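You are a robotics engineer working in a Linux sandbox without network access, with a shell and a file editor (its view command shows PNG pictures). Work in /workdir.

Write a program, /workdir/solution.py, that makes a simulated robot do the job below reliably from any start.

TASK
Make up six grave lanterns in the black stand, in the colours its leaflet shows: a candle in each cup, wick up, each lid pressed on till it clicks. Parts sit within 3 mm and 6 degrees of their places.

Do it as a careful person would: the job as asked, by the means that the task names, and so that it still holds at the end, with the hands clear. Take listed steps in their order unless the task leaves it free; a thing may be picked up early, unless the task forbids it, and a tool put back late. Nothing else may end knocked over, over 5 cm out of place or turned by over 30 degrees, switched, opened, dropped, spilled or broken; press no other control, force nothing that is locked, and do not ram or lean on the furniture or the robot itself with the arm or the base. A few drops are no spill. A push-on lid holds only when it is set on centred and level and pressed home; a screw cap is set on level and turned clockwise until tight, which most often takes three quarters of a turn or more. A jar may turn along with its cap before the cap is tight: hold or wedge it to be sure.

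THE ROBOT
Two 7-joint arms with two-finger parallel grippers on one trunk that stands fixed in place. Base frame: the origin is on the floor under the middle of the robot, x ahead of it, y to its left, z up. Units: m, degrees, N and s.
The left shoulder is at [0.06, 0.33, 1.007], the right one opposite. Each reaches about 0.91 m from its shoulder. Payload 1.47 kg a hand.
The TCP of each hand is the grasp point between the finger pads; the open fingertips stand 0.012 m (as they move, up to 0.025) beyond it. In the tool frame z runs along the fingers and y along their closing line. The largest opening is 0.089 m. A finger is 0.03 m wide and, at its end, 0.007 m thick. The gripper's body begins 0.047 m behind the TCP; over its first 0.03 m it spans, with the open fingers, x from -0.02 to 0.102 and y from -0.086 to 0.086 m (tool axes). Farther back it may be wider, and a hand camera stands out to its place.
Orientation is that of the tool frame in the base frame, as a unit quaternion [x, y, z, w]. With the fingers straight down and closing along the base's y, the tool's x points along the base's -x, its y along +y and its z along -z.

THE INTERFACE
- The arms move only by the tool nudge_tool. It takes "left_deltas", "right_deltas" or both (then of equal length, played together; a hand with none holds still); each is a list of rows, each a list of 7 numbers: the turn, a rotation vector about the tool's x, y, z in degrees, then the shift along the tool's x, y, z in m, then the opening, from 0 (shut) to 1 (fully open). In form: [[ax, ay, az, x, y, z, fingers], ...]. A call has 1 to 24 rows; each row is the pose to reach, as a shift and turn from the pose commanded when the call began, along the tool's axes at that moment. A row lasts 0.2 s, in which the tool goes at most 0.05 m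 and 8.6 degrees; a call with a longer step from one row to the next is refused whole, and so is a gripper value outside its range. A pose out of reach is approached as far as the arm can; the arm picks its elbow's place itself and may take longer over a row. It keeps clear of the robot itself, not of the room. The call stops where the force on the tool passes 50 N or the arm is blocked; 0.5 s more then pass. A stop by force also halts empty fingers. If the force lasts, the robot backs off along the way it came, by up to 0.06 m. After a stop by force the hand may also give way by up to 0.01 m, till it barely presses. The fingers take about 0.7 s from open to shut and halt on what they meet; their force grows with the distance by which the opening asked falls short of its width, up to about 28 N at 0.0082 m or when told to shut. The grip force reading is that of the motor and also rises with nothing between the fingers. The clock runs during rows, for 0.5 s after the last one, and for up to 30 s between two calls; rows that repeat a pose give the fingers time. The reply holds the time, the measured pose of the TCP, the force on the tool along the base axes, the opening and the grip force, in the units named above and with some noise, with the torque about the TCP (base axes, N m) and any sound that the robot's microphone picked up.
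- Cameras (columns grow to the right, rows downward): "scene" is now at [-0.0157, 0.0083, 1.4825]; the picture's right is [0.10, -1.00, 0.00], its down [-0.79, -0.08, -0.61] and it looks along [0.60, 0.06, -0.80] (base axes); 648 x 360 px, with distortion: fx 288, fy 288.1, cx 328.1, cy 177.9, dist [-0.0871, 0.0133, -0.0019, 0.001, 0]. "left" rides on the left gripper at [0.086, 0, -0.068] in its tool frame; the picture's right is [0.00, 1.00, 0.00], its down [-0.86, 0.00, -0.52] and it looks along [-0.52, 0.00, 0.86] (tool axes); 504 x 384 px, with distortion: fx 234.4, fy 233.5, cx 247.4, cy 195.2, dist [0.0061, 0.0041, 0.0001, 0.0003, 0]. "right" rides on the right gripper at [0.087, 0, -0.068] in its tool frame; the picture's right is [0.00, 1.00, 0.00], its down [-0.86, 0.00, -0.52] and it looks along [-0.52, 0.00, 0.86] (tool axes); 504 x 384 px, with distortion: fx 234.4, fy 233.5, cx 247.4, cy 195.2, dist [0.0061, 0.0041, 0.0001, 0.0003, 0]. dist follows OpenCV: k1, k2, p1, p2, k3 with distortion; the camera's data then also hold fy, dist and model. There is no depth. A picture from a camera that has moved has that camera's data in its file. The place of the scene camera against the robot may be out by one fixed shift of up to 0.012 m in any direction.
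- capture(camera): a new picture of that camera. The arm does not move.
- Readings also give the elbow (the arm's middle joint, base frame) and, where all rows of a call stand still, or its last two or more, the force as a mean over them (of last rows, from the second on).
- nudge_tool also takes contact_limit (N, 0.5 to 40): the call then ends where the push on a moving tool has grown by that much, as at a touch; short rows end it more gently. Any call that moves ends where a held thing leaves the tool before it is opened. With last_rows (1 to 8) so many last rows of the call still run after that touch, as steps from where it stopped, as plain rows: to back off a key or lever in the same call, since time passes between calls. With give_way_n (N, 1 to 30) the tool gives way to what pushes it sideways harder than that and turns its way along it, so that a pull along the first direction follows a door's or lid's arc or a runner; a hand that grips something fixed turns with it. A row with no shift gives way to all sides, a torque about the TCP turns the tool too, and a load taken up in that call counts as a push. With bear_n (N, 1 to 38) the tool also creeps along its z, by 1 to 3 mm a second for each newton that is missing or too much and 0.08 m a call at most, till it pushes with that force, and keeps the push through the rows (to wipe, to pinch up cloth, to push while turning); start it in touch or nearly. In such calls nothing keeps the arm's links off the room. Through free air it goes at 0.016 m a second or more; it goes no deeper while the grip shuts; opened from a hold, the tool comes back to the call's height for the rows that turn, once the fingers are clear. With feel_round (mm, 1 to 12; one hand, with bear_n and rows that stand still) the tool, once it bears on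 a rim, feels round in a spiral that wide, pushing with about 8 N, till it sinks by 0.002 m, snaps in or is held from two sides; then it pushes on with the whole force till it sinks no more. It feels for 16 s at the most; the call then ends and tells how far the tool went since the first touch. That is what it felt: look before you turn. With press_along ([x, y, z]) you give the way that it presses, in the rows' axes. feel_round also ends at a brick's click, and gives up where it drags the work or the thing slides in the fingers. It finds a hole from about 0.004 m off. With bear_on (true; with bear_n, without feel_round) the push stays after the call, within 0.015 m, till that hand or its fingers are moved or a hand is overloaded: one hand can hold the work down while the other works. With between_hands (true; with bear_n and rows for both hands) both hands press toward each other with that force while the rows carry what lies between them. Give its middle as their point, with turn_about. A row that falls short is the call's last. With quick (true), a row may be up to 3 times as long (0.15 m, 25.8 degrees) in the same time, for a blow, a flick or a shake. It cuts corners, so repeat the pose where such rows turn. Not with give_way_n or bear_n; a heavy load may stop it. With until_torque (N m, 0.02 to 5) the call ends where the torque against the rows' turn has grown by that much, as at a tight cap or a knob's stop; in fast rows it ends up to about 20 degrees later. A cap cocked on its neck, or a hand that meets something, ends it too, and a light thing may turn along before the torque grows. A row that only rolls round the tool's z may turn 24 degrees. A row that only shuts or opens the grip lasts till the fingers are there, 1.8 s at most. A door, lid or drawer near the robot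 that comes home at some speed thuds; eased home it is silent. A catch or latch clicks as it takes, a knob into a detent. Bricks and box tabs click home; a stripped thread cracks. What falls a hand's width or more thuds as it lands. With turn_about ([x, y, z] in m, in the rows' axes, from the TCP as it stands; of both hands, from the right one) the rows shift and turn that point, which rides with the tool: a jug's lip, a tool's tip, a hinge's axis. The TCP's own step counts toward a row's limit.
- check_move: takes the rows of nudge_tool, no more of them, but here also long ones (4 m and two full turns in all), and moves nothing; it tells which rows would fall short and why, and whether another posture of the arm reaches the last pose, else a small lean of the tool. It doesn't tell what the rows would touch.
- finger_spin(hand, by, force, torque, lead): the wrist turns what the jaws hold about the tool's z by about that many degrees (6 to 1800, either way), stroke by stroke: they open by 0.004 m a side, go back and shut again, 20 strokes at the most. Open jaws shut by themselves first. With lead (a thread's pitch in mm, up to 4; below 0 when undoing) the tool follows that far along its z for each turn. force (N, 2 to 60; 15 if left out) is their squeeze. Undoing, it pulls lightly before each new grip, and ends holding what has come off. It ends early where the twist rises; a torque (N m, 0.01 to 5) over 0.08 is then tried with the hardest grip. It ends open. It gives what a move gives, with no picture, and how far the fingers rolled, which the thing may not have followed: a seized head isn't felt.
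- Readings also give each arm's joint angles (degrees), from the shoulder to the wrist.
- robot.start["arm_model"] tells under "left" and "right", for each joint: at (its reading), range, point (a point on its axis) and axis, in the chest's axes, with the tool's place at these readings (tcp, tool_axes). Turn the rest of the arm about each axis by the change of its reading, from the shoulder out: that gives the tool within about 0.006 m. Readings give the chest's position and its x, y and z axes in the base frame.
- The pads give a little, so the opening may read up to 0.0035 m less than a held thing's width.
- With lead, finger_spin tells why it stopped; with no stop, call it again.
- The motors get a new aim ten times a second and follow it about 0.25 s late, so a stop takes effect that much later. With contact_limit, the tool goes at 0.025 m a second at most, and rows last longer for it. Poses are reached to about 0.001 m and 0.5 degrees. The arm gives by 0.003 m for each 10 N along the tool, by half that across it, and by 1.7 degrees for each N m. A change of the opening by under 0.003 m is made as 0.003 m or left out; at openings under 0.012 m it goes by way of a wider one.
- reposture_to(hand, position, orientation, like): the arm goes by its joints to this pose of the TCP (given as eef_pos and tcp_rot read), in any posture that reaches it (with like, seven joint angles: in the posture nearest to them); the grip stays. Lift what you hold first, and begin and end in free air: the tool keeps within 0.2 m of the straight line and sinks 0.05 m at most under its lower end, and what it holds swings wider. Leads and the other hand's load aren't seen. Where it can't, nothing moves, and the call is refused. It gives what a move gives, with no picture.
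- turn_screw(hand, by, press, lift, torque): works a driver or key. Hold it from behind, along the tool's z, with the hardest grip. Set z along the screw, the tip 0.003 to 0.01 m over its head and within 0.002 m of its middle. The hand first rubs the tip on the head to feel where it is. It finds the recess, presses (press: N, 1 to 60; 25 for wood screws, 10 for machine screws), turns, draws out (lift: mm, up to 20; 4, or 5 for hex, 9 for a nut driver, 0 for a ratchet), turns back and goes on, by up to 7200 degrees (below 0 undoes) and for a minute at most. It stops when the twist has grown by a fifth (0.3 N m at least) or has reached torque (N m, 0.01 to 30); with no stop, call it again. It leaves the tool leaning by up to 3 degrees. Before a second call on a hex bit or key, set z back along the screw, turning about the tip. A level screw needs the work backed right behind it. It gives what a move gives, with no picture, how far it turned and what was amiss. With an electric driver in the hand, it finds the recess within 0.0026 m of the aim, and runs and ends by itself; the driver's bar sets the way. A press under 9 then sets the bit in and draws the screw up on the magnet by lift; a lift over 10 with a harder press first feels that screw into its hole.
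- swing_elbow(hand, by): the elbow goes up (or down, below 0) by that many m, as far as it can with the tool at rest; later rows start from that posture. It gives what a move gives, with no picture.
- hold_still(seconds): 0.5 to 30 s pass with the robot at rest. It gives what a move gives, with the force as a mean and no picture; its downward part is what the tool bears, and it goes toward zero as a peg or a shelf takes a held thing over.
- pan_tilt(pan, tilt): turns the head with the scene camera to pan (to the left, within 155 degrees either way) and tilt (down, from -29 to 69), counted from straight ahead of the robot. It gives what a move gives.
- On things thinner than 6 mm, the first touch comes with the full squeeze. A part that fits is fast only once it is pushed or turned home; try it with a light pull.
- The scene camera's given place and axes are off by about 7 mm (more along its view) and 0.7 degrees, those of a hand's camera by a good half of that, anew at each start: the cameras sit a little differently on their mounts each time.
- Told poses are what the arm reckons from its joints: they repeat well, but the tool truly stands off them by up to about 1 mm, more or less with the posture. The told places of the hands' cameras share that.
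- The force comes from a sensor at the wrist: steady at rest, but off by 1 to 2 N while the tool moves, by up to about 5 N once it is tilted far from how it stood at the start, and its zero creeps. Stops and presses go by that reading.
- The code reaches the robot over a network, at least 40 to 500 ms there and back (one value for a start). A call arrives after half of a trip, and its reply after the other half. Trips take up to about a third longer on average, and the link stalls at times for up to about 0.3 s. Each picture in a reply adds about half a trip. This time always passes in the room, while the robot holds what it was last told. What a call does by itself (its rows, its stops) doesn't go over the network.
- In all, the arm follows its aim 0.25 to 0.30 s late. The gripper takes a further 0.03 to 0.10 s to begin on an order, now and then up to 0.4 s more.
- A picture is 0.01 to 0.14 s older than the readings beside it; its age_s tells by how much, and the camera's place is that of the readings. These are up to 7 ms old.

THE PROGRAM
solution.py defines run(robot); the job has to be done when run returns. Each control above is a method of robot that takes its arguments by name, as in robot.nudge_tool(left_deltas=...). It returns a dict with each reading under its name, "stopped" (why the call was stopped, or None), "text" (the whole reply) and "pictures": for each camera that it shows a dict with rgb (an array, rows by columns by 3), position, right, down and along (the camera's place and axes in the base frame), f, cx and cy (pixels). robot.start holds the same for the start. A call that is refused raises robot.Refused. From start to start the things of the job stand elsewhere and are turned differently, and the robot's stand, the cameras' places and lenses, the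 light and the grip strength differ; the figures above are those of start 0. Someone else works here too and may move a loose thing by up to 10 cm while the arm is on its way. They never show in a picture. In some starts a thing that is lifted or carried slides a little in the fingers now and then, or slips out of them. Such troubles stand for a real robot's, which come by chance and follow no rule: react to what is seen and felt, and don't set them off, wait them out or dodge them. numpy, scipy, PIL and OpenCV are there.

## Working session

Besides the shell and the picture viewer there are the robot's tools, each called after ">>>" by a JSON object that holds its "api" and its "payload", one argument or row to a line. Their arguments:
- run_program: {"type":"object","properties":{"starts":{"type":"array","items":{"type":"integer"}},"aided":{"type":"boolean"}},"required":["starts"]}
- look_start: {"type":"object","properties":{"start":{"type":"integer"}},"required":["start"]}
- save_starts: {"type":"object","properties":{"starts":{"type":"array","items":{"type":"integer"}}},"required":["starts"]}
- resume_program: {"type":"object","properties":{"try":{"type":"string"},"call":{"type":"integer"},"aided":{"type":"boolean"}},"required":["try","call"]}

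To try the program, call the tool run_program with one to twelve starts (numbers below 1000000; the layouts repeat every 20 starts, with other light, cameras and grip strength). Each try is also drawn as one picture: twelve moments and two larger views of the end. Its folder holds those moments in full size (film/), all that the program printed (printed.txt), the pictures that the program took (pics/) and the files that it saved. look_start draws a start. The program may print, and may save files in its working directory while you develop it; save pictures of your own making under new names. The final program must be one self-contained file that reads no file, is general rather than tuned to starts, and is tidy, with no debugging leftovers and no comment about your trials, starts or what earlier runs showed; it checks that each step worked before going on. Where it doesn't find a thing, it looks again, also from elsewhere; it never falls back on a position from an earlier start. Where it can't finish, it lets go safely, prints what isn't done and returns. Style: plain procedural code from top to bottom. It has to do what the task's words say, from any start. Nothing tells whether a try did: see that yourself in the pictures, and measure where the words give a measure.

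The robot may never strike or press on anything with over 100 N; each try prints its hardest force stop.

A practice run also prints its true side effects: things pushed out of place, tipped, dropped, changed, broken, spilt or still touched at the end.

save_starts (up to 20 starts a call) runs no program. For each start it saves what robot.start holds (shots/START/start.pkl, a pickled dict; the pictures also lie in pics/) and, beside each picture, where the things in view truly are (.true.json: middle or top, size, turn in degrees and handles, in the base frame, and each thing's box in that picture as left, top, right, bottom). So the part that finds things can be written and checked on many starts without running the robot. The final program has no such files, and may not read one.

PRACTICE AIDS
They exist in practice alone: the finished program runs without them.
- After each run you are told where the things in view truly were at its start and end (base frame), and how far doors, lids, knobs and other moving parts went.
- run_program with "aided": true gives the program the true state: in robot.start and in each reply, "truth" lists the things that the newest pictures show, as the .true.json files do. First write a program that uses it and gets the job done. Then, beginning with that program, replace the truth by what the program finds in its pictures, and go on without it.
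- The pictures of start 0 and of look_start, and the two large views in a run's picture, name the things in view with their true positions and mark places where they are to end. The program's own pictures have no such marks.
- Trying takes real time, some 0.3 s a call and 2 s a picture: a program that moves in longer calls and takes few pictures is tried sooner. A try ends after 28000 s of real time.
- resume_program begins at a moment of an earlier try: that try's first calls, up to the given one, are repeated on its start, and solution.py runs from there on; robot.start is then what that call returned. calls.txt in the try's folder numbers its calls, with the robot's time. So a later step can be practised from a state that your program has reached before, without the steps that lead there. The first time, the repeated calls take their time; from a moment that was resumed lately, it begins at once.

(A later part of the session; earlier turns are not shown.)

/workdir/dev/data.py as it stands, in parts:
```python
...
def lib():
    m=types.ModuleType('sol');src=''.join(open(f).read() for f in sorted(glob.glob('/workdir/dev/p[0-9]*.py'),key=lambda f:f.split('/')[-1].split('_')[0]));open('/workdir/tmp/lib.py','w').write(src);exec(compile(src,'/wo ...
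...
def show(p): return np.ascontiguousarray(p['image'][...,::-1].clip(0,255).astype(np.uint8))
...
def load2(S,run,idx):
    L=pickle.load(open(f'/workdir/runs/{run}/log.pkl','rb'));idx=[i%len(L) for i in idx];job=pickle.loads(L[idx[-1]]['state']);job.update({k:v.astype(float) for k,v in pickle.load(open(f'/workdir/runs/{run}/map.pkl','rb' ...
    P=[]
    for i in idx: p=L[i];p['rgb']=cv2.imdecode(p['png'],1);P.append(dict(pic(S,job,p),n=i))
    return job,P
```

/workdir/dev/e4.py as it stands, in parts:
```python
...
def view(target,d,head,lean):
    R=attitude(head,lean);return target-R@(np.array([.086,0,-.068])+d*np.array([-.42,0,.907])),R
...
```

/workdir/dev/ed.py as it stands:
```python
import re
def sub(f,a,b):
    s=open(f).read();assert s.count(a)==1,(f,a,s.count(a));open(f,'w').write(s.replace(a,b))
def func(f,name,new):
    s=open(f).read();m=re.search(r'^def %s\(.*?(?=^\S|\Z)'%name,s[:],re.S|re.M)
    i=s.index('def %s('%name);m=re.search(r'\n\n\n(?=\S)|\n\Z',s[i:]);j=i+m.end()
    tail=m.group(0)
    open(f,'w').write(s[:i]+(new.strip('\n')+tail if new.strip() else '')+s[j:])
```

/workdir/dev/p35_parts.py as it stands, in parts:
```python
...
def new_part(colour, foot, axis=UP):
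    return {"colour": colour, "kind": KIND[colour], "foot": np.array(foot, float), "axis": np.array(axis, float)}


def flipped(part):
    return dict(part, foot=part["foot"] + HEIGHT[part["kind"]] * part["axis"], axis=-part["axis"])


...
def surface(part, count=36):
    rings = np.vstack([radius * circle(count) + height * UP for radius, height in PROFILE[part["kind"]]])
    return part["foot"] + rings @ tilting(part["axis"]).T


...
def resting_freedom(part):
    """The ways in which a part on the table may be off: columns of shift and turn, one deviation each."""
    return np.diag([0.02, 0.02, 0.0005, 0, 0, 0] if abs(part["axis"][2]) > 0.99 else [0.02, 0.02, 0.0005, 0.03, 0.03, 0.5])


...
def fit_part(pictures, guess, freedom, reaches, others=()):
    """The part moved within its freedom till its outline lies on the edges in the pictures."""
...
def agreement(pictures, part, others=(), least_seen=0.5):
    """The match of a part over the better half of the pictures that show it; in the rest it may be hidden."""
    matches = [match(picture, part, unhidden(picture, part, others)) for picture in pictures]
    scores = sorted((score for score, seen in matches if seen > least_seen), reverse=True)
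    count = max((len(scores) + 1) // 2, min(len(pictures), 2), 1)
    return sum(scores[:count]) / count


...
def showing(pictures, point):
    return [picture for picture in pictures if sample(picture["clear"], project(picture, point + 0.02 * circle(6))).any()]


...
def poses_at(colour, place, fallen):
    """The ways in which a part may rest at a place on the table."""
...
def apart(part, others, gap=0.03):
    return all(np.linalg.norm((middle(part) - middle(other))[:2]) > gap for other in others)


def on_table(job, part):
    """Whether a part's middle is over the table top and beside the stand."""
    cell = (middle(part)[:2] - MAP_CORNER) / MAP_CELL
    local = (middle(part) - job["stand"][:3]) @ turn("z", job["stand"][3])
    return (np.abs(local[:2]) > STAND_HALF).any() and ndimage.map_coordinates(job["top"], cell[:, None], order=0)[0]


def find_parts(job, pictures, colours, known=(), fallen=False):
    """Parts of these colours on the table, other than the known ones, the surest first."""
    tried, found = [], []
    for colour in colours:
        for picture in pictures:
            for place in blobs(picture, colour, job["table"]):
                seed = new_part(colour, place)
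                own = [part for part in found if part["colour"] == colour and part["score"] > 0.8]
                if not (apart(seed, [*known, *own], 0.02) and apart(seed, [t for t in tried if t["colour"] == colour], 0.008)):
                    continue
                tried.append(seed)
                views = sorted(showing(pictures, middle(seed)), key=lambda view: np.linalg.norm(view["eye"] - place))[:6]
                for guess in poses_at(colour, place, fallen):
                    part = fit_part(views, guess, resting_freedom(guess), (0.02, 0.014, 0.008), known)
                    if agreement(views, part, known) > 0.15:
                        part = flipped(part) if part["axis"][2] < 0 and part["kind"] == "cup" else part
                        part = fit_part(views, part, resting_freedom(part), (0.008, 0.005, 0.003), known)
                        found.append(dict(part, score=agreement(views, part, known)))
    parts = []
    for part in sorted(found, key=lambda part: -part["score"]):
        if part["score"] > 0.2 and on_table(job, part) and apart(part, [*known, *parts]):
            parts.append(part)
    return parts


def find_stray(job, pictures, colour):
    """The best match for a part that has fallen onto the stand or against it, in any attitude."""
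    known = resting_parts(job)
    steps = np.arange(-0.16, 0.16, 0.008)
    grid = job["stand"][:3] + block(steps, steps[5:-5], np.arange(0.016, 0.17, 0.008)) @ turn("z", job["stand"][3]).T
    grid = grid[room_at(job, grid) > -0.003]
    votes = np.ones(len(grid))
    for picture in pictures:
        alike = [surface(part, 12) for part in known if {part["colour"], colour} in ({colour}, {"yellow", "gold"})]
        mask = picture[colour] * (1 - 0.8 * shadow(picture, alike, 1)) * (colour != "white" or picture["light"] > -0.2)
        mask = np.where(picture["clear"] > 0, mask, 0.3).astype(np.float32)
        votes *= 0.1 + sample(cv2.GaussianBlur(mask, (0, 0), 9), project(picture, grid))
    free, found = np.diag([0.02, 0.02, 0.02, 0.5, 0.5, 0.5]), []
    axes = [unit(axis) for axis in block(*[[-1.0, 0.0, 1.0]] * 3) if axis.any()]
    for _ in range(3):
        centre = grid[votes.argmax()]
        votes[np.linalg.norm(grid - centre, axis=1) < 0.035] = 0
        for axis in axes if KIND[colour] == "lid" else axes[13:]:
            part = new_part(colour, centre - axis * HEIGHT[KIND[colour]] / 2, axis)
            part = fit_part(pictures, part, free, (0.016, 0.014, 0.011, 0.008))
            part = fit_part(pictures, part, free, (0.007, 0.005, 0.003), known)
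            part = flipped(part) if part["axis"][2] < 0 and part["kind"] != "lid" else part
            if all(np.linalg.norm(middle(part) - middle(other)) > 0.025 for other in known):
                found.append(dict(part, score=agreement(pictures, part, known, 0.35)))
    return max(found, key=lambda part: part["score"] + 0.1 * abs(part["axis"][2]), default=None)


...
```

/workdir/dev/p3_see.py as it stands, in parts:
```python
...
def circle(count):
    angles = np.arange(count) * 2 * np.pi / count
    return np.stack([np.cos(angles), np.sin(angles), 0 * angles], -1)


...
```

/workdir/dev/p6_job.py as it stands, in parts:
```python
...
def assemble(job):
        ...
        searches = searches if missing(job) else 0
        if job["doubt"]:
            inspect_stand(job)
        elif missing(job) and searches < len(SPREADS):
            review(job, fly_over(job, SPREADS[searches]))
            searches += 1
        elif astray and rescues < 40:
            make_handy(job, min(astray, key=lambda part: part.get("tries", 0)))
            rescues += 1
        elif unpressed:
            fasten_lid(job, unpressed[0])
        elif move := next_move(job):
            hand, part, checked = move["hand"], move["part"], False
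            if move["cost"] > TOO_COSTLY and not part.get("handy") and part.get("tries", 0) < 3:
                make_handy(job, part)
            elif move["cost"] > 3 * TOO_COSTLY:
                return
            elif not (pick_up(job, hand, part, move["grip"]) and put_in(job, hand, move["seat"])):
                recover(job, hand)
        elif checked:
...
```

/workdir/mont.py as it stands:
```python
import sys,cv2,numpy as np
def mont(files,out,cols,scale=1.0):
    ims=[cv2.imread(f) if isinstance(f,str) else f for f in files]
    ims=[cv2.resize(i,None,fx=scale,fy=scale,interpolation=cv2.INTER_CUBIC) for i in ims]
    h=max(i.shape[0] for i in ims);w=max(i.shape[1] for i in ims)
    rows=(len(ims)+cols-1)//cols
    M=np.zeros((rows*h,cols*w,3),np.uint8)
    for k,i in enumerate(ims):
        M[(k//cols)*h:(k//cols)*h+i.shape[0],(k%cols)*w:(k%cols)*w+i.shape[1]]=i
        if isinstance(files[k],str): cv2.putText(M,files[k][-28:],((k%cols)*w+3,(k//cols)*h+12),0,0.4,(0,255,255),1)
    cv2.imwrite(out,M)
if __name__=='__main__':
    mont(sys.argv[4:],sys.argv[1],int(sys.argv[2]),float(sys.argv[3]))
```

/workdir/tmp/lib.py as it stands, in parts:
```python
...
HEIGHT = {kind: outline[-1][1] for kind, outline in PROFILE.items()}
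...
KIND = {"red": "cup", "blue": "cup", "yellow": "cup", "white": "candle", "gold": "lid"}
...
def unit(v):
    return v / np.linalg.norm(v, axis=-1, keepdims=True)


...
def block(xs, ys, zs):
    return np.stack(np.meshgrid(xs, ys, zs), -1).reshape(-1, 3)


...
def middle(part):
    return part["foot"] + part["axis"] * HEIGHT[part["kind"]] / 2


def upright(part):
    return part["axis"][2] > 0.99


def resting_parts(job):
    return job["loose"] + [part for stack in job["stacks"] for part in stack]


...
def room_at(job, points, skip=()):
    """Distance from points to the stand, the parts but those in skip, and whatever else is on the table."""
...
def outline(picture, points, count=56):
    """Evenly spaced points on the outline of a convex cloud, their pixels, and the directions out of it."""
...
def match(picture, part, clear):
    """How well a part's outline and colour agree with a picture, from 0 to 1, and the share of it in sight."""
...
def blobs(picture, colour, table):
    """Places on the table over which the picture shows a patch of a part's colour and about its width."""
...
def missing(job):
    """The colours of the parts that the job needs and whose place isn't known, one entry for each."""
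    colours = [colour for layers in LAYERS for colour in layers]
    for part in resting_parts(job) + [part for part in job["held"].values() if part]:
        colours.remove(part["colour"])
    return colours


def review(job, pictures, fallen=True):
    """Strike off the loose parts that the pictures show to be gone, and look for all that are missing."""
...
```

```bash
cd /workdir/dev; awk '/TESTDROP \(137/,/TESTDROP \(-33/' ../runs/029_start47/trace.txt | grep -vE "seated|locate_seat" | cut -c1-175 | head -90; cat data.py
```

```text
!! TESTDROP (137.8,-108.4,0.0)
grip 26.8
put_in  right 1 -> False | !!
recover  right -> None
  look_around  right (445.1,-27.3,879.3) -> None
    review  pics[76, 77, 78] -> None | missing ['gold'] min 0.85 [white@(637.4,-324.3,749.8)^[ 1.   -0.07  0.  ] s0.85]
inspect_stand  -> None
  follow_stand  pics[79, 80, 81] -> True | 
  review  pics[79, 80, 81] -> None | missing ['gold'] min 0.85 [white@(637.4,-324.3,749.8)^[ 1.   -0.07  0.  ] s0.85]
  find_stray  pics[79, 80, 81] gold -> gold@(797.7,110.7,761.8)^[ 0.62 -0.76  0.17] s0.56
fly_over  0.000 -> pics[82, 83, 84, 85, 86, 87, 88, 89, 90, 91, 92, 93]
review  pics[82, 83, 84, 85, 86, 87, 88, 89, 90, 91, 92, 93] -> None | missing ['gold'] min 0.81 [white@(492.6,-68.7,752.2)^[-0.69  0.73  0.04] s0.81]
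fly_over  -0.070 -> pics[94, 95, 96, 97, 98, 99, 100, 101, 102, 103, 104, 105]
review  pics[94, 95, 96, 97, 98, 99, 100, 101, 102, 103, 104, 105] -> None | missing [] min 0.81 [white@(492.6,-68.7,752.2)^[-0.69  0.73  0.04] s0.81]
make_handy  white@(492.6,-68.7,752.2)^[-0.69  0.73  0.04] s0.81 -> None
  choose_grip  white@(492.6,-68.7,752.2)^[-0.69  0.73  0.04] s0.81 -> [6.345 right [(479.8,-55.7,765.9) h-37/l10]]
  pick_up  right white@(492.6,-68.7,752.2)^[-0.69  0.73  0.04] s0.81 [(479.8,-55.7,765.9) h-37/l10] -> False | !!
    sight -> white@(492.6,-69.1,752.2)^[-0.67  0.74  0.04] s0.81 | (-0.0,-0.4,0.1) m0.78/1.00 pic106
    top_mark pic106 white@(449.5,-21.8,754.8)^[ 0.67 -0.74 -0.04] s0.81 -> 0.563
    guarded True left 0.2 [0.3, 0.4, 0.3] t 962.1 J [-117  -26  153  124    3   30   72]
    sight -> white@(490.5,-65.6,752.0)^[-0.77  0.64  0.04] s0.81 | (-2.1,3.4,-0.2) m0.51/1.00 pic107
  recover  left -> None
  recover  right -> None
make_handy  white@(492.6,-69.1,752.2)^[-0.67  0.74  0.04] s0.81 -> None
  choose_grip  white@(492.6,-69.1,752.2)^[-0.67  0.74  0.04] s0.81 -> [6.446 left [(480.0,-55.8,766.0) h-38/l10]]
  pick_up  left white@(492.6,-69.1,752.2)^[-0.67  0.74  0.04] s0.81 [(480.0,-55.8,766.0) h-38/l10] -> False | !!
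    sight -> white@(491.8,-68.4,752.3)^[-0.66  0.75  0.04] s0.81 | (-0.7,0.7,0.1) m0.80/1.00 pic108
    guarded True left -0.3 [1.1, 0.0, 0.1] t 988.1 J [-112  -34  155  114   27   28  -13]
    sight -> white@(490.1,-64.8,752.2)^[-0.77  0.64  0.04] s0.81 | (-1.8,3.6,-0.1) m0.53/1.00 pic109
  recover  left -> None
  recover  right -> None
make_handy  white@(491.8,-68.4,752.3)^[-0.66  0.75  0.04] s0.81 -> None
  choose_grip  white@(491.8,-68.4,752.3)^[-0.66  0.75  0.04] s0.81 -> [7.315 right [(478.7,-54.2,765.8) h141/l-15]]
  pick_up  right white@(491.8,-68.4,752.3)^[-0.66  0.75  0.04] s0.81 [(478.7,-54.2,765.8) h141/l-15] -> False | !!
    sight -> white@(488.0,-69.3,751.9)^[-0.46  0.89  0.05] s0.81 | (-3.8,-0.9,-0.4) m0.49/0.71 pic110
  recover  left -> None
  recover  right -> None
make_handy  white@(488.0,-69.3,751.9)^[-0.46  0.89  0.05] s0.81 -> None
  choose_grip  white@(488.0,-69.3,751.9)^[-0.46  0.89  0.05] s0.81 -> [6.906 left [(474.5,-40.3,781.1) h-153/l20]]
  pick_up  left white@(488.0,-69.3,751.9)^[-0.46  0.89  0.05] s0.81 [(474.5,-40.3,781.1) h-153/l20] -> False | !!
    !! unreachable left [(474.5,-40.3,781.1) h-153/l20] [-119.   41.  111.  105.  -46.   79.   32.]
    !! unreachable left [(474.5,-40.3,781.1) h-153/l20] [-119.   41.  111.  105.  -46.   79.   32.]
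    !! travel failed  left (474.5,-40.3,846.9) h-153/l20
  recover  left -> None
  recover  right -> None
make_handy  white@(488.0,-69.3,751.9)^[-0.46  0.89  0.05] s0.81 -> None
  choose_grip  white@(488.0,-69.3,751.9)^[-0.46  0.89  0.05] s0.81 -> [9.052 right [(473.6,-40.8,778.4) h27/l-5]]
  pick_up  right white@(488.0,-69.3,751.9)^[-0.46  0.89  0.05] s0.81 [(473.6,-40.8,778.4) h27/l-5] -> False | !!
    sight -> white@(494.6,-67.0,751.7)^[-0.83  0.55  0.06] s0.81 | (6.6,2.3,-0.3) m0.68/1.00 pic111
  recover  left -> None
  recover  right -> None
make_handy  white@(494.6,-67.0,751.7)^[-0.83  0.55  0.06] s0.81 -> None
  choose_grip  white@(494.6,-67.0,751.7)^[-0.83  0.55  0.06] s0.81 -> [5.087 right [(475.0,-53.9,763.6) h-34/l35]]
  pick_up  right white@(494.6,-67.0,751.7)^[-0.83  0.55  0.06] s0.81 [(475.0,-53.9,763.6) h-34/l35] -> False | !!
    sight -> white@(491.9,-69.1,751.5)^[-0.65  0.75  0.07] s0.81 | (-2.8,-2.1,-0.1) m0.76/1.00 pic112
  recover  left -> None
  recover  right -> None
make_handy  white@(491.9,-69.1,751.5)^[-0.65  0.75  0.07] s0.81 -> None
  choose_grip  white@(491.9,-69.1,751.5)^[-0.65  0.75  0.07] s0.81 -> [7.360 right [(479.6,-55.6,765.8) h141/l-10]]
  pick_up  right white@(491.9,-69.1,751.5)^[-0.65  0.75  0.07] s0.81 [(479.6,-55.6,765.8) h141/l-10] -> False | !!
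    sight -> white@(488.9,-68.9,751.4)^[-0.57  0.81  0.08] s0.81 | (-2.9,0.3,-0.2) m0.56/0.64 pic113
    guarded True left -0.3 [0.3, 0.4, 0.1] t 1055.6 J [ -5  32  43 121 -49  42 -69]
    sight -> None | (0.0,0.0,0.0) m0.19/0.51 pic114 !!
  recover  left -> None
  recover  right -> None
make_handy  white@(488.9,-68.9,751.4)^[-0.57  0.81  0.08] s0.81 -> None
  choose_grip  white@(488.9,-68.9,751.4)^[-0.57  0.81  0.08] s0.81 -> [9.695 right [(471.0,-42.5,779.7) h35/l-10]]
  pick_up  right white@(488.9,-68.9,751.4)^[-0.57  0.81  0.08] s0.81 [(471.0,-42.5,779.7) h35/l-10] -> False | !!
    sight -> white@(494.3,-66.5,751.2)^[-0.84  0.53  0.09] s0.81 | (5.4,2.4,-0.2) m0.66/1.00 pic115
  recover  left -> None
  recover  right -> None
make_handy  white@(494.3,-66.5,751.2)^[-0.84  0.53  0.09] s0.81 -> None
  choose_grip  white@(494.3,-66.5,751.2)^[-0.84  0.53  0.09] s0.81 -> [5.050 right [(474.4,-53.9,763.5) h-32/l35]]
  pick_up  right white@(494.3,-66.5,751.2)^[-0.84  0.53  0.09] s0.81 [(474.4,-53.9,763.5) h-32/l35] -> False | !!
    sight -> white@(491.7,-69.5,751.1)^[-0.65  0.75  0.09] s0.81 | (-2.6,-3.0,-0.1) m0.78/1.00 pic116
  recover  left -> None
  recover  right -> None
make_handy  white@(491.7,-69.5,751.1)^[-0.65  0.75  0.09] s0.81 -> None
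  choose_grip  white@(491.7,-69.5,751.1)^[-0.65  0.75  0.09] s0.81 -> [8.374 right [(476.1,-53.2,764.1) h-39/l30]]
  pick_up  right white@(491.7,-69.5,751.1)^[-0.65  0.75  0.09] s0.81 [(476.1,-53.2,764.1) h-39/l30] -> True | 
    sight -> white@(491.8,-70.1,750.9)^[-0.64  0.76  0.11] s0.81 | (0.1,-0.6,-0.2) m0.77/1.00 pic117
    guarded True left 0.1 [0.2, 0.4, -0.2] t 1079.7 J [ 26  27  17 122 -59  45 129]
    sight -> white@(493.2,-67.5,750.9)^[-0.73  0.67  0.1 ] s0.81 | (1.4,2.6,0.1) m0.63/0.89 pic118
    grip 35.6
  recover  left -> None
  recover  right -> None
    set_down  right -> None
      !! slid pic 119 (1.0,0.0,1.6) 0.6 deg
      guarded False left 16.8 [0.1, 0.7, -0.4] t 1098.5 J [ 36  58  34  74 -57  90 -31]
choose_move  1 [0 1 2 3] -> right seat1 cost0.2 white@(465.6,74.9,731.9) s0.81
import pickle,cv2,numpy as np,sys,glob
sys.path.insert(0,'/workdir')
from mont import mont
RUNS=['007_start10']+[f'009_start{s}' for s in (0,3,7,12,16,19,14,2)]
def log(run,tags=None):
    L=pickle.load(open(f'/workdir/runs/{run}/log.pkl','rb'))
    L=[p for p in L if tags is None or p['tag'] in tags or p['tag'].split()[0] in tags]
    for p in L: p['rgb']=cv2.imdecode(p['png'],1)
    return L
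def bgr(p): return np.ascontiguousarray(p['rgb'][...,::-1])
import types
def lib():
    m=types.ModuleType('sol');src=''.join(open(f).read() for f in sorted(glob.glob('/workdir/dev/p[0-9]*.py'),key=lambda f:f.split('/')[-1].split('_')[0]));open('/workdir/tmp/lib.py','w').write(src);exec(compile(src,'/workdir/tmp/lib.py','exec'),m.__dict__);return m
def newjob(): return dict(tint={},mount={c:np.zeros(6) for c in('left','right','scene')},loose=[],stacks=[[] for _ in range(6)])
def pic(S,job,p):
    job["robot"]=types.SimpleNamespace(hold_still=lambda seconds:dict(p["reading"],stopped=None),capture=lambda camera:{'pictures':{camera:p}});job['reading']=p['reading'];return S.take_picture(job,p['cam'])
def tstand(L):
    t=[t for p in L for t in p['truth'] if 'stand' in t['name']][0];return np.array([*t['centre'][:2],t['foot_top_z'][0],t['yaw']])
def show(p): return np.ascontiguousarray(p['image'][...,::-1].clip(0,255).astype(np.uint8))
np.set_printoptions(suppress=True,linewidth=200)

def tparts(L):
    out=[]
    for p in L:
        for t in p['truth']:
            k=t['name'].split()[-1]
            if k in('cup','candle','lid'):
                c={'candle':'white','lid':'gold'}.get(k,t['name'].split()[0]);f=np.array([*t['centre'][:2],t['foot_top_z'][0]])
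                if all(np.linalg.norm(f-o['foot'])>.003 for o in out): out.append(dict(kind=k,colour=c,foot=f,axis=np.array([0,0,1.]),tilt=t['tilt'],centre=np.array(t['centre'])))
    return out
def loadrun(S,run,tags):
    CAL=pickle.load(open('/workdir/tmp/cal.pkl','rb'));job=newjob();job['stand'],job['mount'],job['tint']=CAL[run];job['table']=job['stand'][2]
    L=log(run,tags);return job,L,[pic(S,job,p) for p in L]
def crop(S,p,part,size=250,txt='',half=None,others=()):
    clear=S.unhidden(p,part,others);pts,n,f,w,seen=S.trace_part(p,part,.005,clear);px=S.project(p,pts);c=(px.min(0)+px.max(0))/2;h=half or (px.max(0)-px.min(0)).max()*.65;k=size/2/h
    M=np.array([[k,0,size/2-k*c[0]],[0,k,size/2-k*c[1]]]);im=cv2.warpAffine(show(p),M,(size,size),flags=cv2.INTER_CUBIC)
    for a,b,ww,s in zip(px,px+f[:,None]*n,w,seen):
        cv2.circle(im,tuple((M@[*a,1]).round().astype(int).tolist()),1,(0,255,0) if s else (255,128,0),-1)
        if ww>.5: cv2.circle(im,tuple((M@[*b,1]).round().astype(int).tolist()),1,(255,0,255),-1)
    cv2.putText(im,txt,(2,12),0,.4,(0,255,255),1);return im
def load2(S,run,idx):
    L=pickle.load(open(f'/workdir/runs/{run}/log.pkl','rb'));idx=[i%len(L) for i in idx];job=pickle.loads(L[idx[-1]]['state']);job.update({k:v.astype(float) for k,v in pickle.load(open(f'/workdir/runs/{run}/map.pkl','rb')).items()})
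    P=[]
    for i in idx: p=L[i];p['rgb']=cv2.imdecode(p['png'],1);P.append(dict(pic(S,job,p),n=i))
    return job,P
```

```bash
cd /workdir/dev; rm -f ../tmp/*.png; python - <<'E'
from data import *
S=lib();job,P=load2(S,'029_start47',[76,77,78,106,107,111])
ims=[show(p) for p in P]
cv2.imwrite('../tmp/a.png',np.vstack([np.hstack(ims[:3]),np.hstack(ims[3:])]))
E
```

```text
(no output)
```

View /workdir/tmp/a.png

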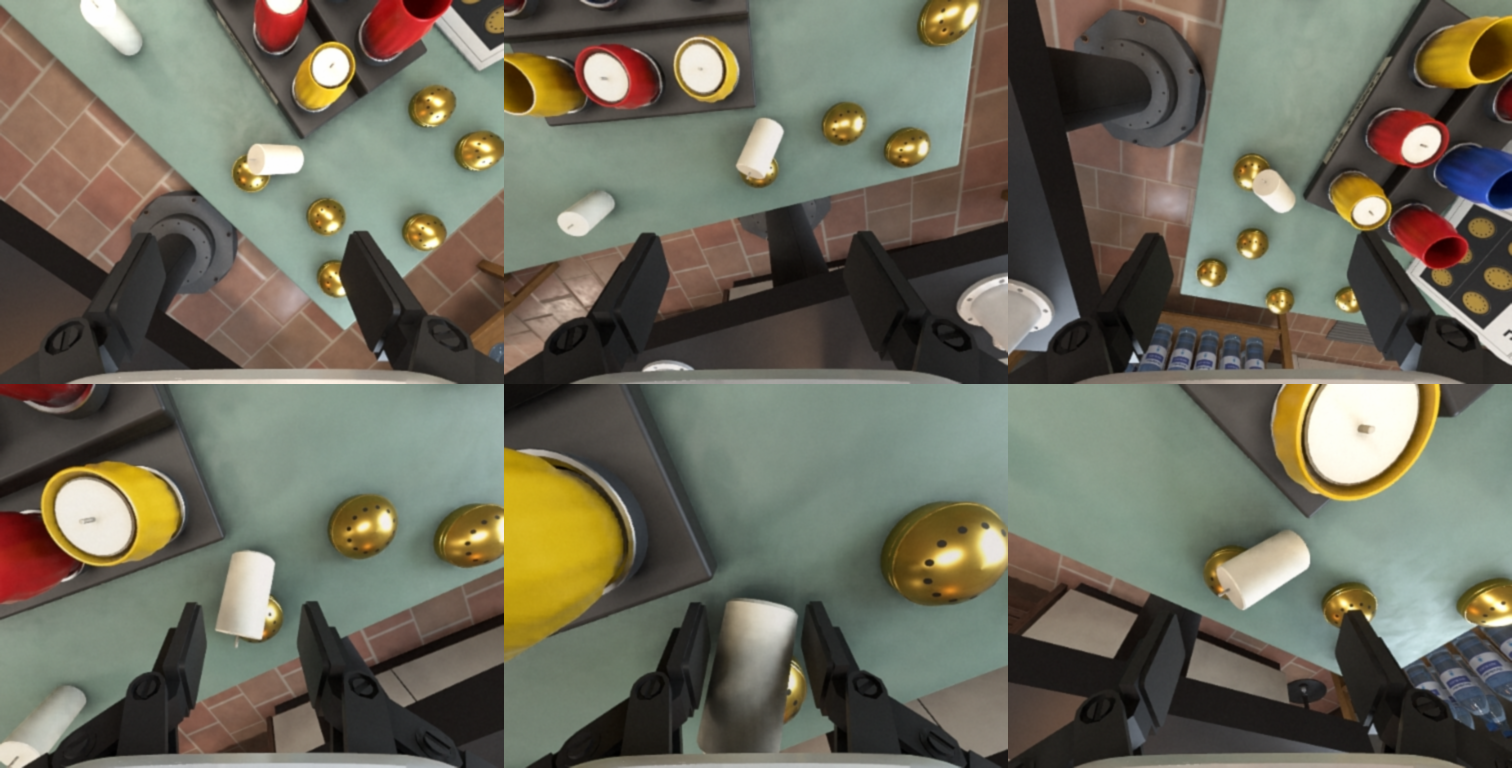

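```bash
cd /workdir/dev; cp p*.py old/; python - <<'E'
from ed import *
sub('p35_parts.py','''                        found.append(dict(part, score=agreement(views, part, known)))
    parts = []''','''                        found.append(dict(part, score=agreement(views, part, known)))
                    if fallen and len(views) > 2:
                        found += propped(job, views, part, known)
    parts = []''')
sub('p35_parts.py','''def find_parts(job''','''def free_fit(pictures, part, known):
    """A part fitted to several pictures in whatever attitude suits them."""
    free = np.diag([0.02, 0.02, 0.02, 0.5, 0.5, 0.5])
    part = fit_part(pictures, part, free, (0.016, 0.014, 0.011, 0.008))
    part = fit_part(pictures, part, free, (0.007, 0.005, 0.003), known)
    return flipped(part) if part["axis"][2] < 0 and part["kind"] != "lid" else part


def propped(job, pictures, guess, known):
    """The part as leaning on something with one edge on the table, in a list that is empty if it doesn't."""
    part = free_fit(pictures, guess, known)
    if 0.15 < abs(part["axis"][2]) < 0.97 and abs(surface(part)[:, 2].min() - job["table"]) < 0.005:
        return [dict(part, score=agreement(pictures, part, known) - 0.1, astray=True)]
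    return []


def find_parts(job''')
sub('p35_parts.py','''    free, found = np.diag([0.02, 0.02, 0.02, 0.5, 0.5, 0.5]), []
    axes = [unit(axis) for axis in block(*[[-1.0, 0.0, 1.0]] * 3) if axis.any()]
''','''    axes, found = [unit(axis) for axis in block(*[[-1.0, 0.0, 1.0]] * 3) if axis.any()], []
''')
sub('p35_parts.py','''            part = new_part(colour, centre - axis * HEIGHT[KIND[colour]] / 2, axis)
            part = fit_part(pictures, part, free, (0.016, 0.014, 0.011, 0.008))
            part = fit_part(pictures, part, free, (0.007, 0.005, 0.003), known)
            part = flipped(part) if part["axis"][2] < 0 and part["kind"] != "lid" else part
''','''            part = free_fit(pictures, new_part(colour, centre - axis * HEIGHT[KIND[colour]] / 2, axis), known)
''')
sub('p6_job.py','''            rescues += 1
''','''            rescues += 1
            if all(upright(part) for part in job["loose"]):
                searches = 0
''')
E
python - <<'E'
from data import *
import time
S=lib();job,P=load2(S,'029_start47',[76,77,78])
job['held']={'left':None,'right':None}
t=time.time()
for p in S.find_parts(job,P,['white'],S.resting_parts(job),True): print(p['foot'].round(3),p['axis'].round(2),round(p['score'],2),p.get('astray'))
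print(time.time()-t)
E
```

```text
[ 0.637 -0.324  0.75 ] [ 1.   -0.07  0.  ] 0.85 None
[ 0.717 -0.098  0.75 ] [ 0.09  1.   -0.  ] 0.36 None
[ 0.646 -0.337  0.749] [-0.17  0.98  0.02] 0.26 None
4.74738335609436
```

```bash
cd /workdir/dev; grep -n "def propped\|def free_fit\|searches = 0" p*.py; rm -f ../tmp/*.png; python - <<'E'
from data import *
S=lib();job,P=load2(S,'029_start47',[76,77,78])
job['held']={'left':None,'right':None};known=S.resting_parts(job)
print([(p['colour'],p['foot'].round(3)) for p in job['loose']])
for p in P: print([b.round(3) for b in S.blobs(p,'white',job['table'])])
r=S.find_parts(job,P,['white'],known,True)
print([S.match(p,r[0],p['clear']) for p in P])
ims=[]
for p in P:
    im=show(p)
    for q in S.outline(p,S.surface(r[0]))[1]: cv2.circle(im,tuple(q.round().astype(int).tolist()),1,(0,0,255),-1)
    ims.append(im)
cv2.imwrite('../tmp/a.png',np.hstack(ims))
E
```

```text
p35_parts.py:206:def free_fit(pictures, part, known):
p35_parts.py:214:def propped(job, pictures, guess, known):
p6_job.py:389:                searches = 0
[('gold', array([ 0.65 , -0.165,  0.731])), ('gold', array([ 0.522, -0.271,  0.731])), ('gold', array([ 0.396, -0.219,  0.732])), ('white', array([0.749, 0.389, 0.732])), ('white', array([0.826, 0.297, 0.733])), ('gold', array([ 0.647, -0.254,  0.731])), ('gold', array([ 0.457, -0.15 ,  0.732])), ('gold', array([ 0.448, -0.037,  0.732])), ('white', array([0.482, 0.19 , 0.732]))]
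[array([0.62 , 0.058, 0.732]), array([0.62 , 0.057, 0.732]), array([0.486, 0.222, 0.732]), array([0.569, 0.091, 0.732]), array([ 0.639, -0.009,  0.732]), array([ 0.715, -0.124,  0.732]), array([0.403, 0.275, 0.732]), array([ 0.712, -0.139,  0.732]), array([0.401, 0.257, 0.732]), array([ 0.712, -0.153,  0.732]), array([ 0.597, -0.031,  0.732]), array([0.551, 0.017, 0.732]), array([ 0.616, -0.078,  0.732]), array([0.378, 0.2  , 0.732]), array([ 0.466, -0.038,  0.732]), array([0.344, 0.005, 0.732]), array([ 0.319, -0.064,  0.732]), array([ 0.282, -0.295,  0.732]), array([ 0.3  , -0.317,  0.732]), array([ 0.3  , -0.318,  0.732]), array([ 0.301, -0.319,  0.732]), array([ 0.314, -0.335,  0.732])]
[array([ 0.635, -0.016,  0.732]), array([ 0.611, -0.074,  0.732]), array([0.658, 0.076, 0.732]), array([ 0.574, -0.022,  0.732]), array([0.603, 0.072, 0.732]), array([ 0.463, -0.038,  0.732]), array([0.475, 0.217, 0.732]), array([0.398, 0.241, 0.732])]
[array([0.295, 0.1  , 0.732]), array([0.326, 0.094, 0.732]), array([0.348, 0.064, 0.732]), array([0.567, 0.091, 0.732]), array([0.343, 0.036, 0.732]), array([0.309, 0.004, 0.732]), array([0.633, 0.038, 0.732]), array([0.547, 0.019, 0.732]), array([ 0.464, -0.039,  0.732]), array([ 0.721, -0.041,  0.732]), array([ 0.603, -0.059,  0.732]), array([ 0.709, -0.151,  0.732]), array([ 0.64 , -0.317,  0.732]), array([ 0.683, -0.321,  0.732]), array([ 0.249, -0.518,  0.732]), array([ 0.291, -0.514,  0.732])]
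[(0.0, 0.0), (0.0, 0.0), (0.8468701243400574, np.float64(0.7142857142857143))]
```

View /workdir/tmp/a.png

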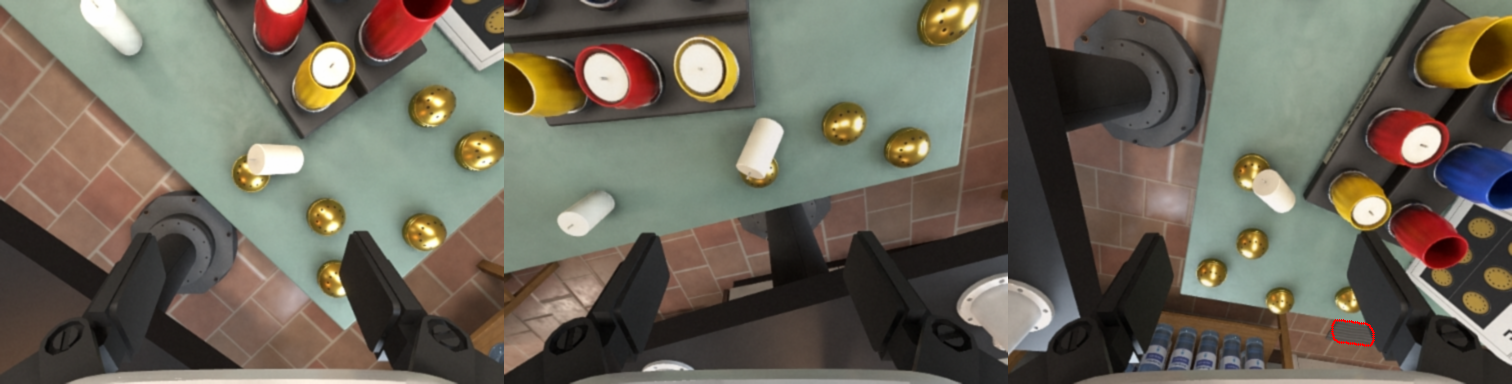

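```bash
cd /workdir/dev; python - <<'E'
from ed import *
func('p35_parts.py','propped','''
def fits_at(job, pictures, colour, place, known, fallen):
    """Scored fits of a part near a place on the table; a fallen one may also lean on something."""
    views = showing(pictures, middle(new_part(colour, place)))
    views, fits = sorted(views, key=lambda view: np.linalg.norm(view["eye"] - place))[:6], []
    for guess in poses_at(colour, place, fallen) if len(views) > 1 else []:
        part = fit_part(views, guess, resting_freedom(guess), (0.02, 0.014, 0.008), known)
        if agreement(views, part, known) > 0.15:
            part = flipped(part) if part["axis"][2] < 0 and part["kind"] == "cup" else part
            part = fit_part(views, part, resting_freedom(part), (0.008, 0.005, 0.003), known)
            fits.append(dict(part, score=agreement(views, part, known)))
    for guess in list(fits) if fallen and len(views) > 2 else []:
        part = free_fit(views, guess, known)
        if 0.15 < abs(part["axis"][2]) < 0.97 and abs(surface(part)[:, 2].min() - job["table"]) < 0.005:
            fits.append(dict(part, score=agreement(views, part, known) - 0.1, astray=True))
    return fits
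''')
func('p35_parts.py','find_parts','''
def find_parts(job, pictures, colours, known=(), fallen=False):
    """Parts of these colours on the table, other than the known ones, the surest first."""
    found = []
    for colour in colours:
        settled, tried = [part for part in known if part["colour"] == colour or not fallen], []
        for place in (place for picture in pictures for place in blobs(picture, colour, job["table"])):
            seed = new_part(colour, place)
            if apart(seed, settled, 0.02) and apart(seed, tried, 0.008):
                fits = fits_at(job, pictures, colour, place, known, fallen)
                tried.append(seed)
                settled += [part for part in fits if part["score"] > 0.8]
                found += fits
    parts = []
    for part in sorted(found, key=lambda part: -part["score"]):
        if on_table(job, part) and apart(part, parts) and apart(part, known, 0.012 if part.get("astray") else 0.03):
            parts.append(part)
    return parts
''')
E
cat > t13.py <<'E'
from data import *
import re,time
S=lib()
def reviews(run):
    for l in open(f'/workdir/runs/{run}/trace.txt'):
        m=re.match(r'\s+review  pics\[([\d, ]+)\].*\| (.*)',l)
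        if m: yield [int(x) for x in m.group(1).split(',')],m.group(2)
for run in sys.argv[1:]:
    for idx,was in reviews(run):
        job,P=load2(S,run,idx);n=list(job['loose']);miss=S.missing(job);t=time.time();S.review(job,P)
        new=[p for p in job['loose'] if not any(p is q for q in n)];t=time.time()-t
        extra=[p for p in S.find_parts(job,P,['white','gold','red','yellow','blue'],S.resting_parts(job),True) if p['score']>.5]
        f=lambda L:[(p['colour'],(p['foot']*1000).round().tolist(),round(float(p['axis'][2]),2),round(p['score'],2),'A'*bool(p.get('astray'))) for p in L]
        print(run,idx[0],'%.0fs'%t,'new',f(new),'miss',S.missing(job),'EXTRA' if extra else '',f(extra) or '',flush=True)
E
(timeout 560 python t13.py 029_start47 029_start42 > ../tmp/a.txt 2>&1 &) ; timeout 560 python t13.py 029_start53 029_start61 > ../tmp/b.txt 2>&1; sleep 5; cat ../tmp/a.txt ../tmp/b.txt | cut -c1-260
```

```text
029_start47 45 4s new [('white', [446.0, -93.0, 751.0], -0.01, 1.0, ''), ('gold', [457.0, -150.0, 732.0], 1.0, 0.99, ''), ('gold', [448.0, -37.0, 732.0], 1.0, 0.95, '')] miss []  
029_start47 62 3s new [('white', [530.0, -207.0, 751.0], -0.03, 0.99, '')] miss []  
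029_start47 76 4s new [('white', [493.0, -70.0, 752.0], -0.02, 0.78, '')] miss ['gold'] EXTRA [('gold', [441.0, -34.0, 732.0], 1.0, 1.0, '')]
029_start47 79 4s new [('white', [480.0, 197.0, 732.0], 1.0, 0.92, '')] miss ['gold'] EXTRA [('white', [493.0, -66.0, 751.0], -0.01, 0.83, ''), ('white', [775.0, 132.0, 749.0], 0.02, 0.54, '')]
029_start47 127 3s new [('white', [531.0, 113.0, 751.0], -0.01, 1.0, '')] miss []  
029_start47 141 5s new [('gold', [436.0, -162.0, 732.0], 1.0, 0.96, ''), ('white', [457.0, -135.0, 751.0], -0.01, 0.96, '')] miss []  
029_start47 156 0s new [] miss [] EXTRA [('white', [775.0, 132.0, 749.0], 0.02, 0.57, '')]
029_start42 45 3s new [('white', [622.0, 245.0, 762.0], 0.0, 0.95, '')] miss []  
029_start42 58 3s new [('gold', [434.0, 99.0, 744.0], 1.0, 1.0, ''), ('white', [476.0, 123.0, 763.0], -0.02, 0.99, '')] miss []  
029_start42 72 3s new [('white', [525.0, 169.0, 761.0], 0.03, 1.0, '')] miss []  
029_start42 85 4s new [('white', [491.0, -10.0, 763.0], -0.01, 1.0, '')] miss []  
029_start42 99 3s new [('white', [483.0, 116.0, 762.0], 0.0, 1.0, '')] miss []  
029_start42 116 0s new [] miss []  
029_start53 45 5s new [('white', [474.0, -6.0, 761.0], -0.11, 0.93, ''), ('gold', [463.0, -12.0, 737.0], 1.0, 0.67, '')] miss []  
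029_start53 61 5s new [('white', [488.0, -85.0, 756.0], -0.02, 0.99, '')] miss []  
029_start53 75 3s new [('white', [563.0, 265.0, 756.0], -0.01, 1.0, '')] miss []  
029_start53 88 5s new [('white', [445.0, 25.0, 756.0], -0.01, 1.0, ''), ('gold', [456.0, -33.0, 738.0], 1.0, 1.0, '')] miss []  
029_start53 102 2s new [('white', [680.0, 275.0, 755.0], 0.01, 1.0, '')] miss []  
029_start53 110 2s new [('white', [614.0, 252.0, 757.0], -0.03, 0.99, '')] miss []  
029_start53 126 2s new [('white', [718.0, -105.0, 754.0], 0.05, 1.0, '')] miss []  
029_start53 139 0s new [] miss []  
029_start61 45 2s new [('white', [748.0, 263.0, 761.0], 0.02, 1.0, '')] miss []  
029_start61 58 3s new [('white', [501.0, 189.0, 762.0], -0.01, 1.0, '')] miss []  
029_start61 63 3s new [('white', [486.0, 208.0, 762.0], 0.0, 1.0, '')] miss []  
029_start61 76 3s new [('white', [569.0, -138.0, 762.0], -0.0, 1.0, '')] miss []  
029_start61 93 2s new [('white', [525.0, 215.0, 762.0], -0.01, 1.0, '')] miss [] EXTRA [('white', [793.0, 200.0, 760.0], 0.08, 0.69, '')]
029_start61 107 2s new [('white', [718.0, 216.0, 761.0], 0.01, 1.0, '')] miss []  
029_start61 121 0s new [] miss []  
```

```bash
cd /workdir/dev; python - <<'E'
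from data import *
S=lib();job,P=load2(S,'029_start47',[76,77,78]);known=S.resting_parts(job)
for p in S.fits_at(job,P,'white',np.array([.464,-.038,.732]),known,True):
    q=S.free_fit(P,p,known);print(p['foot'].round(3),p['axis'].round(2),round(p['score'],2),'->',q['foot'].round(3),q['axis'].round(2),round(S.agreement(P,q,known),2),[round(S.match(v,q,v['clear'])[0],2) for v in P],round(S.surface(q)[:,2].min()-job['table'],4))
for run,idx in(('029_start47',[79,80,81]),('029_start61',[93,94,95])):
    job,P=load2(S,run,idx)
    for p in S.find_parts(job,P,['white'],S.resting_parts(job),True):
        c=((S.middle(p)[:2]-S.MAP_CORNER)/S.MAP_CELL).round().astype(int);print(S.middle(p).round(3),round(p['score'],2),job['bare'][tuple(c)].round(3),S.room_at(job,S.middle(p)[None]).round(3),[np.round(S.match(v,p,v['clear']),2).tolist() for v in P])
E
```

```text
[ 0.468 -0.041  0.732] [0. 0. 1.] 0.43 -> [ 0.46  -0.035  0.741] [ 0.2  -0.1   0.97] 0.54 [0.38, 0.59, 0.49] 0.0055
[ 0.443 -0.029  0.749] [ 0.83 -0.55  0.04] 0.57 -> [ 0.492 -0.07   0.752] [-0.67  0.74  0.09] 0.8 [0.82, 0.79, 0.52] 0.0026
[ 0.492 -0.07   0.75 ] [-0.68  0.74  0.01] 0.77 -> [ 0.449 -0.023  0.753] [ 0.68 -0.74  0.01] 0.85 [0.78, 0.85, 0.53] 0.0034
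[ 0.493 -0.07   0.751] [-0.69  0.73 -0.01] 0.8 -> [ 0.449 -0.023  0.754] [ 0.67 -0.74  0.01] 0.84 [0.78, 0.85, 0.52] 0.0036
[ 0.466 -0.049  0.75 ] 0.83 0.086 [0.052] [[0.92, 0.48], [0.87, 1.0], [0.78, 1.0]]
[0.78  0.164 0.75 ] 0.54 0.0 [-0.004] [[0.48, 1.0], [0.6, 0.66], [0.74, 0.45]]
[ 0.356 -0.1    0.75 ] 0.41 0.0 [0.086] [[0.32, 0.31], [0.36, 0.93], [0.46, 1.0]]
[0.936 0.208 0.75 ] 0.37 0.0 [-0.004] [[0.4, 0.55], [0.33, 0.88], [0.0, 0.0]]
[0.765 0.12  0.75 ] 0.36 0.008 [0.005] [[0.46, 1.0], [0.28, 1.0], [0.29, 0.86]]
[ 0.824 -0.104  0.75 ] 0.21 0.0 [-0.004] [[0.0, 0.14], [0.1, 0.59], [0.32, 1.0]]
[ 0.348 -0.171  0.75 ] 0.17 0.0 [0.043] [[0.2, 1.0], [0.15, 0.55], [0.14, 1.0]]
[0.519 0.247 0.762] 1.0 0.096 [0.071] [[1.0, 1.0], [1.0, 1.0], [0.9, 1.0]]
[0.794 0.232 0.762] 0.69 0.0 [-0.004] [[0.0, 0.0], [0.72, 0.55], [0.66, 0.51]]
```

```bash
cd /workdir/dev; python - <<'E'
from data import *
import time
S=lib();job,P=load2(S,'029_start47',[76,77,78]);known=S.resting_parts(job)
b=max(S.fits_at(job,P,'white',np.array([.464,-.038,.732]),known,True),key=lambda p:p['score'])
t=time.time()
for a in [S.unit(a) for a in S.block(*[[-1.,0,1]]*3) if a.any()][13:]:
    q=S.free_fit(P,S.new_part('white',S.middle(b)+.012*S.UP-a*.032,a),known);print(a.round(1),'->',q['foot'].round(3),q['axis'].round(2),round(S.agreement(P,q,known),2),[round(S.match(v,q,v['clear'])[0],2) for v in P],round(S.surface(q)[:,2].min()-job['table'],4))
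print(time.time()-t)
E
```

```text
[0. 0. 1.] -> [ 0.461 -0.037  0.741] [ 0.17 -0.09  0.98] 0.53 [0.32, 0.55, 0.5] 0.0055
[ 0.7  0.  -0.7] -> [ 0.489 -0.067  0.744] [-0.52  0.63  0.58] 0.95 [0.96, 0.84, 0.94] -0.0014
[1. 0. 0.] -> [ 0.447 -0.025  0.752] [ 0.72 -0.69  0.01] 0.9 [0.63, 0.85, 0.63] 0.0022
[0.7 0.  0.7] -> [ 0.446 -0.03   0.745] [ 0.76 -0.52  0.39] 0.67 [0.42, 0.6, 0.62] -0.0023
[-0.6  0.6 -0.6] -> [ 0.45  -0.024  0.748] [ 0.67 -0.71  0.22] 0.7 [0.7, 0.68, 0.45] -0.0013
[-0.7  0.7  0. ] -> [ 0.449 -0.023  0.754] [ 0.68 -0.74  0.01] 0.84 [0.78, 0.85, 0.51] 0.0037
[-0.6  0.6  0.6] -> [ 0.49  -0.067  0.744] [-0.53  0.63  0.57] 0.96 [0.96, 0.83, 0.94] -0.0014
[ 0.   0.7 -0.7] -> [ 0.467 -0.036  0.738] [ 0.04 -0.1   0.99] 0.37 [0.28, 0.44, 0.3] 0.0039
[0. 1. 0.] -> [ 0.45  -0.022  0.753] [ 0.66 -0.75  0.03] 0.83 [0.81, 0.82, 0.5] 0.0029
[0.  0.7 0.7] -> [ 0.49  -0.067  0.744] [-0.52  0.63  0.57] 0.96 [0.96, 0.82, 0.94] -0.0015
[ 0.6  0.6 -0.6] -> [ 0.45  -0.024  0.745] [ 0.66 -0.69  0.32] 0.74 [0.73, 0.66, 0.47] -0.0036
[0.7 0.7 0. ] -> [ 0.479 -0.028  0.753] [-0.75 -0.65  0.11] 0.23 [0.18, 0.2, 0.26] 0.0034
[0.6 0.6 0.6] -> [ 0.453 -0.046  0.741] [0.59 0.37 0.72] 0.2 [0.09, 0.18, 0.21] -0.0028
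0.3892402648925781
```

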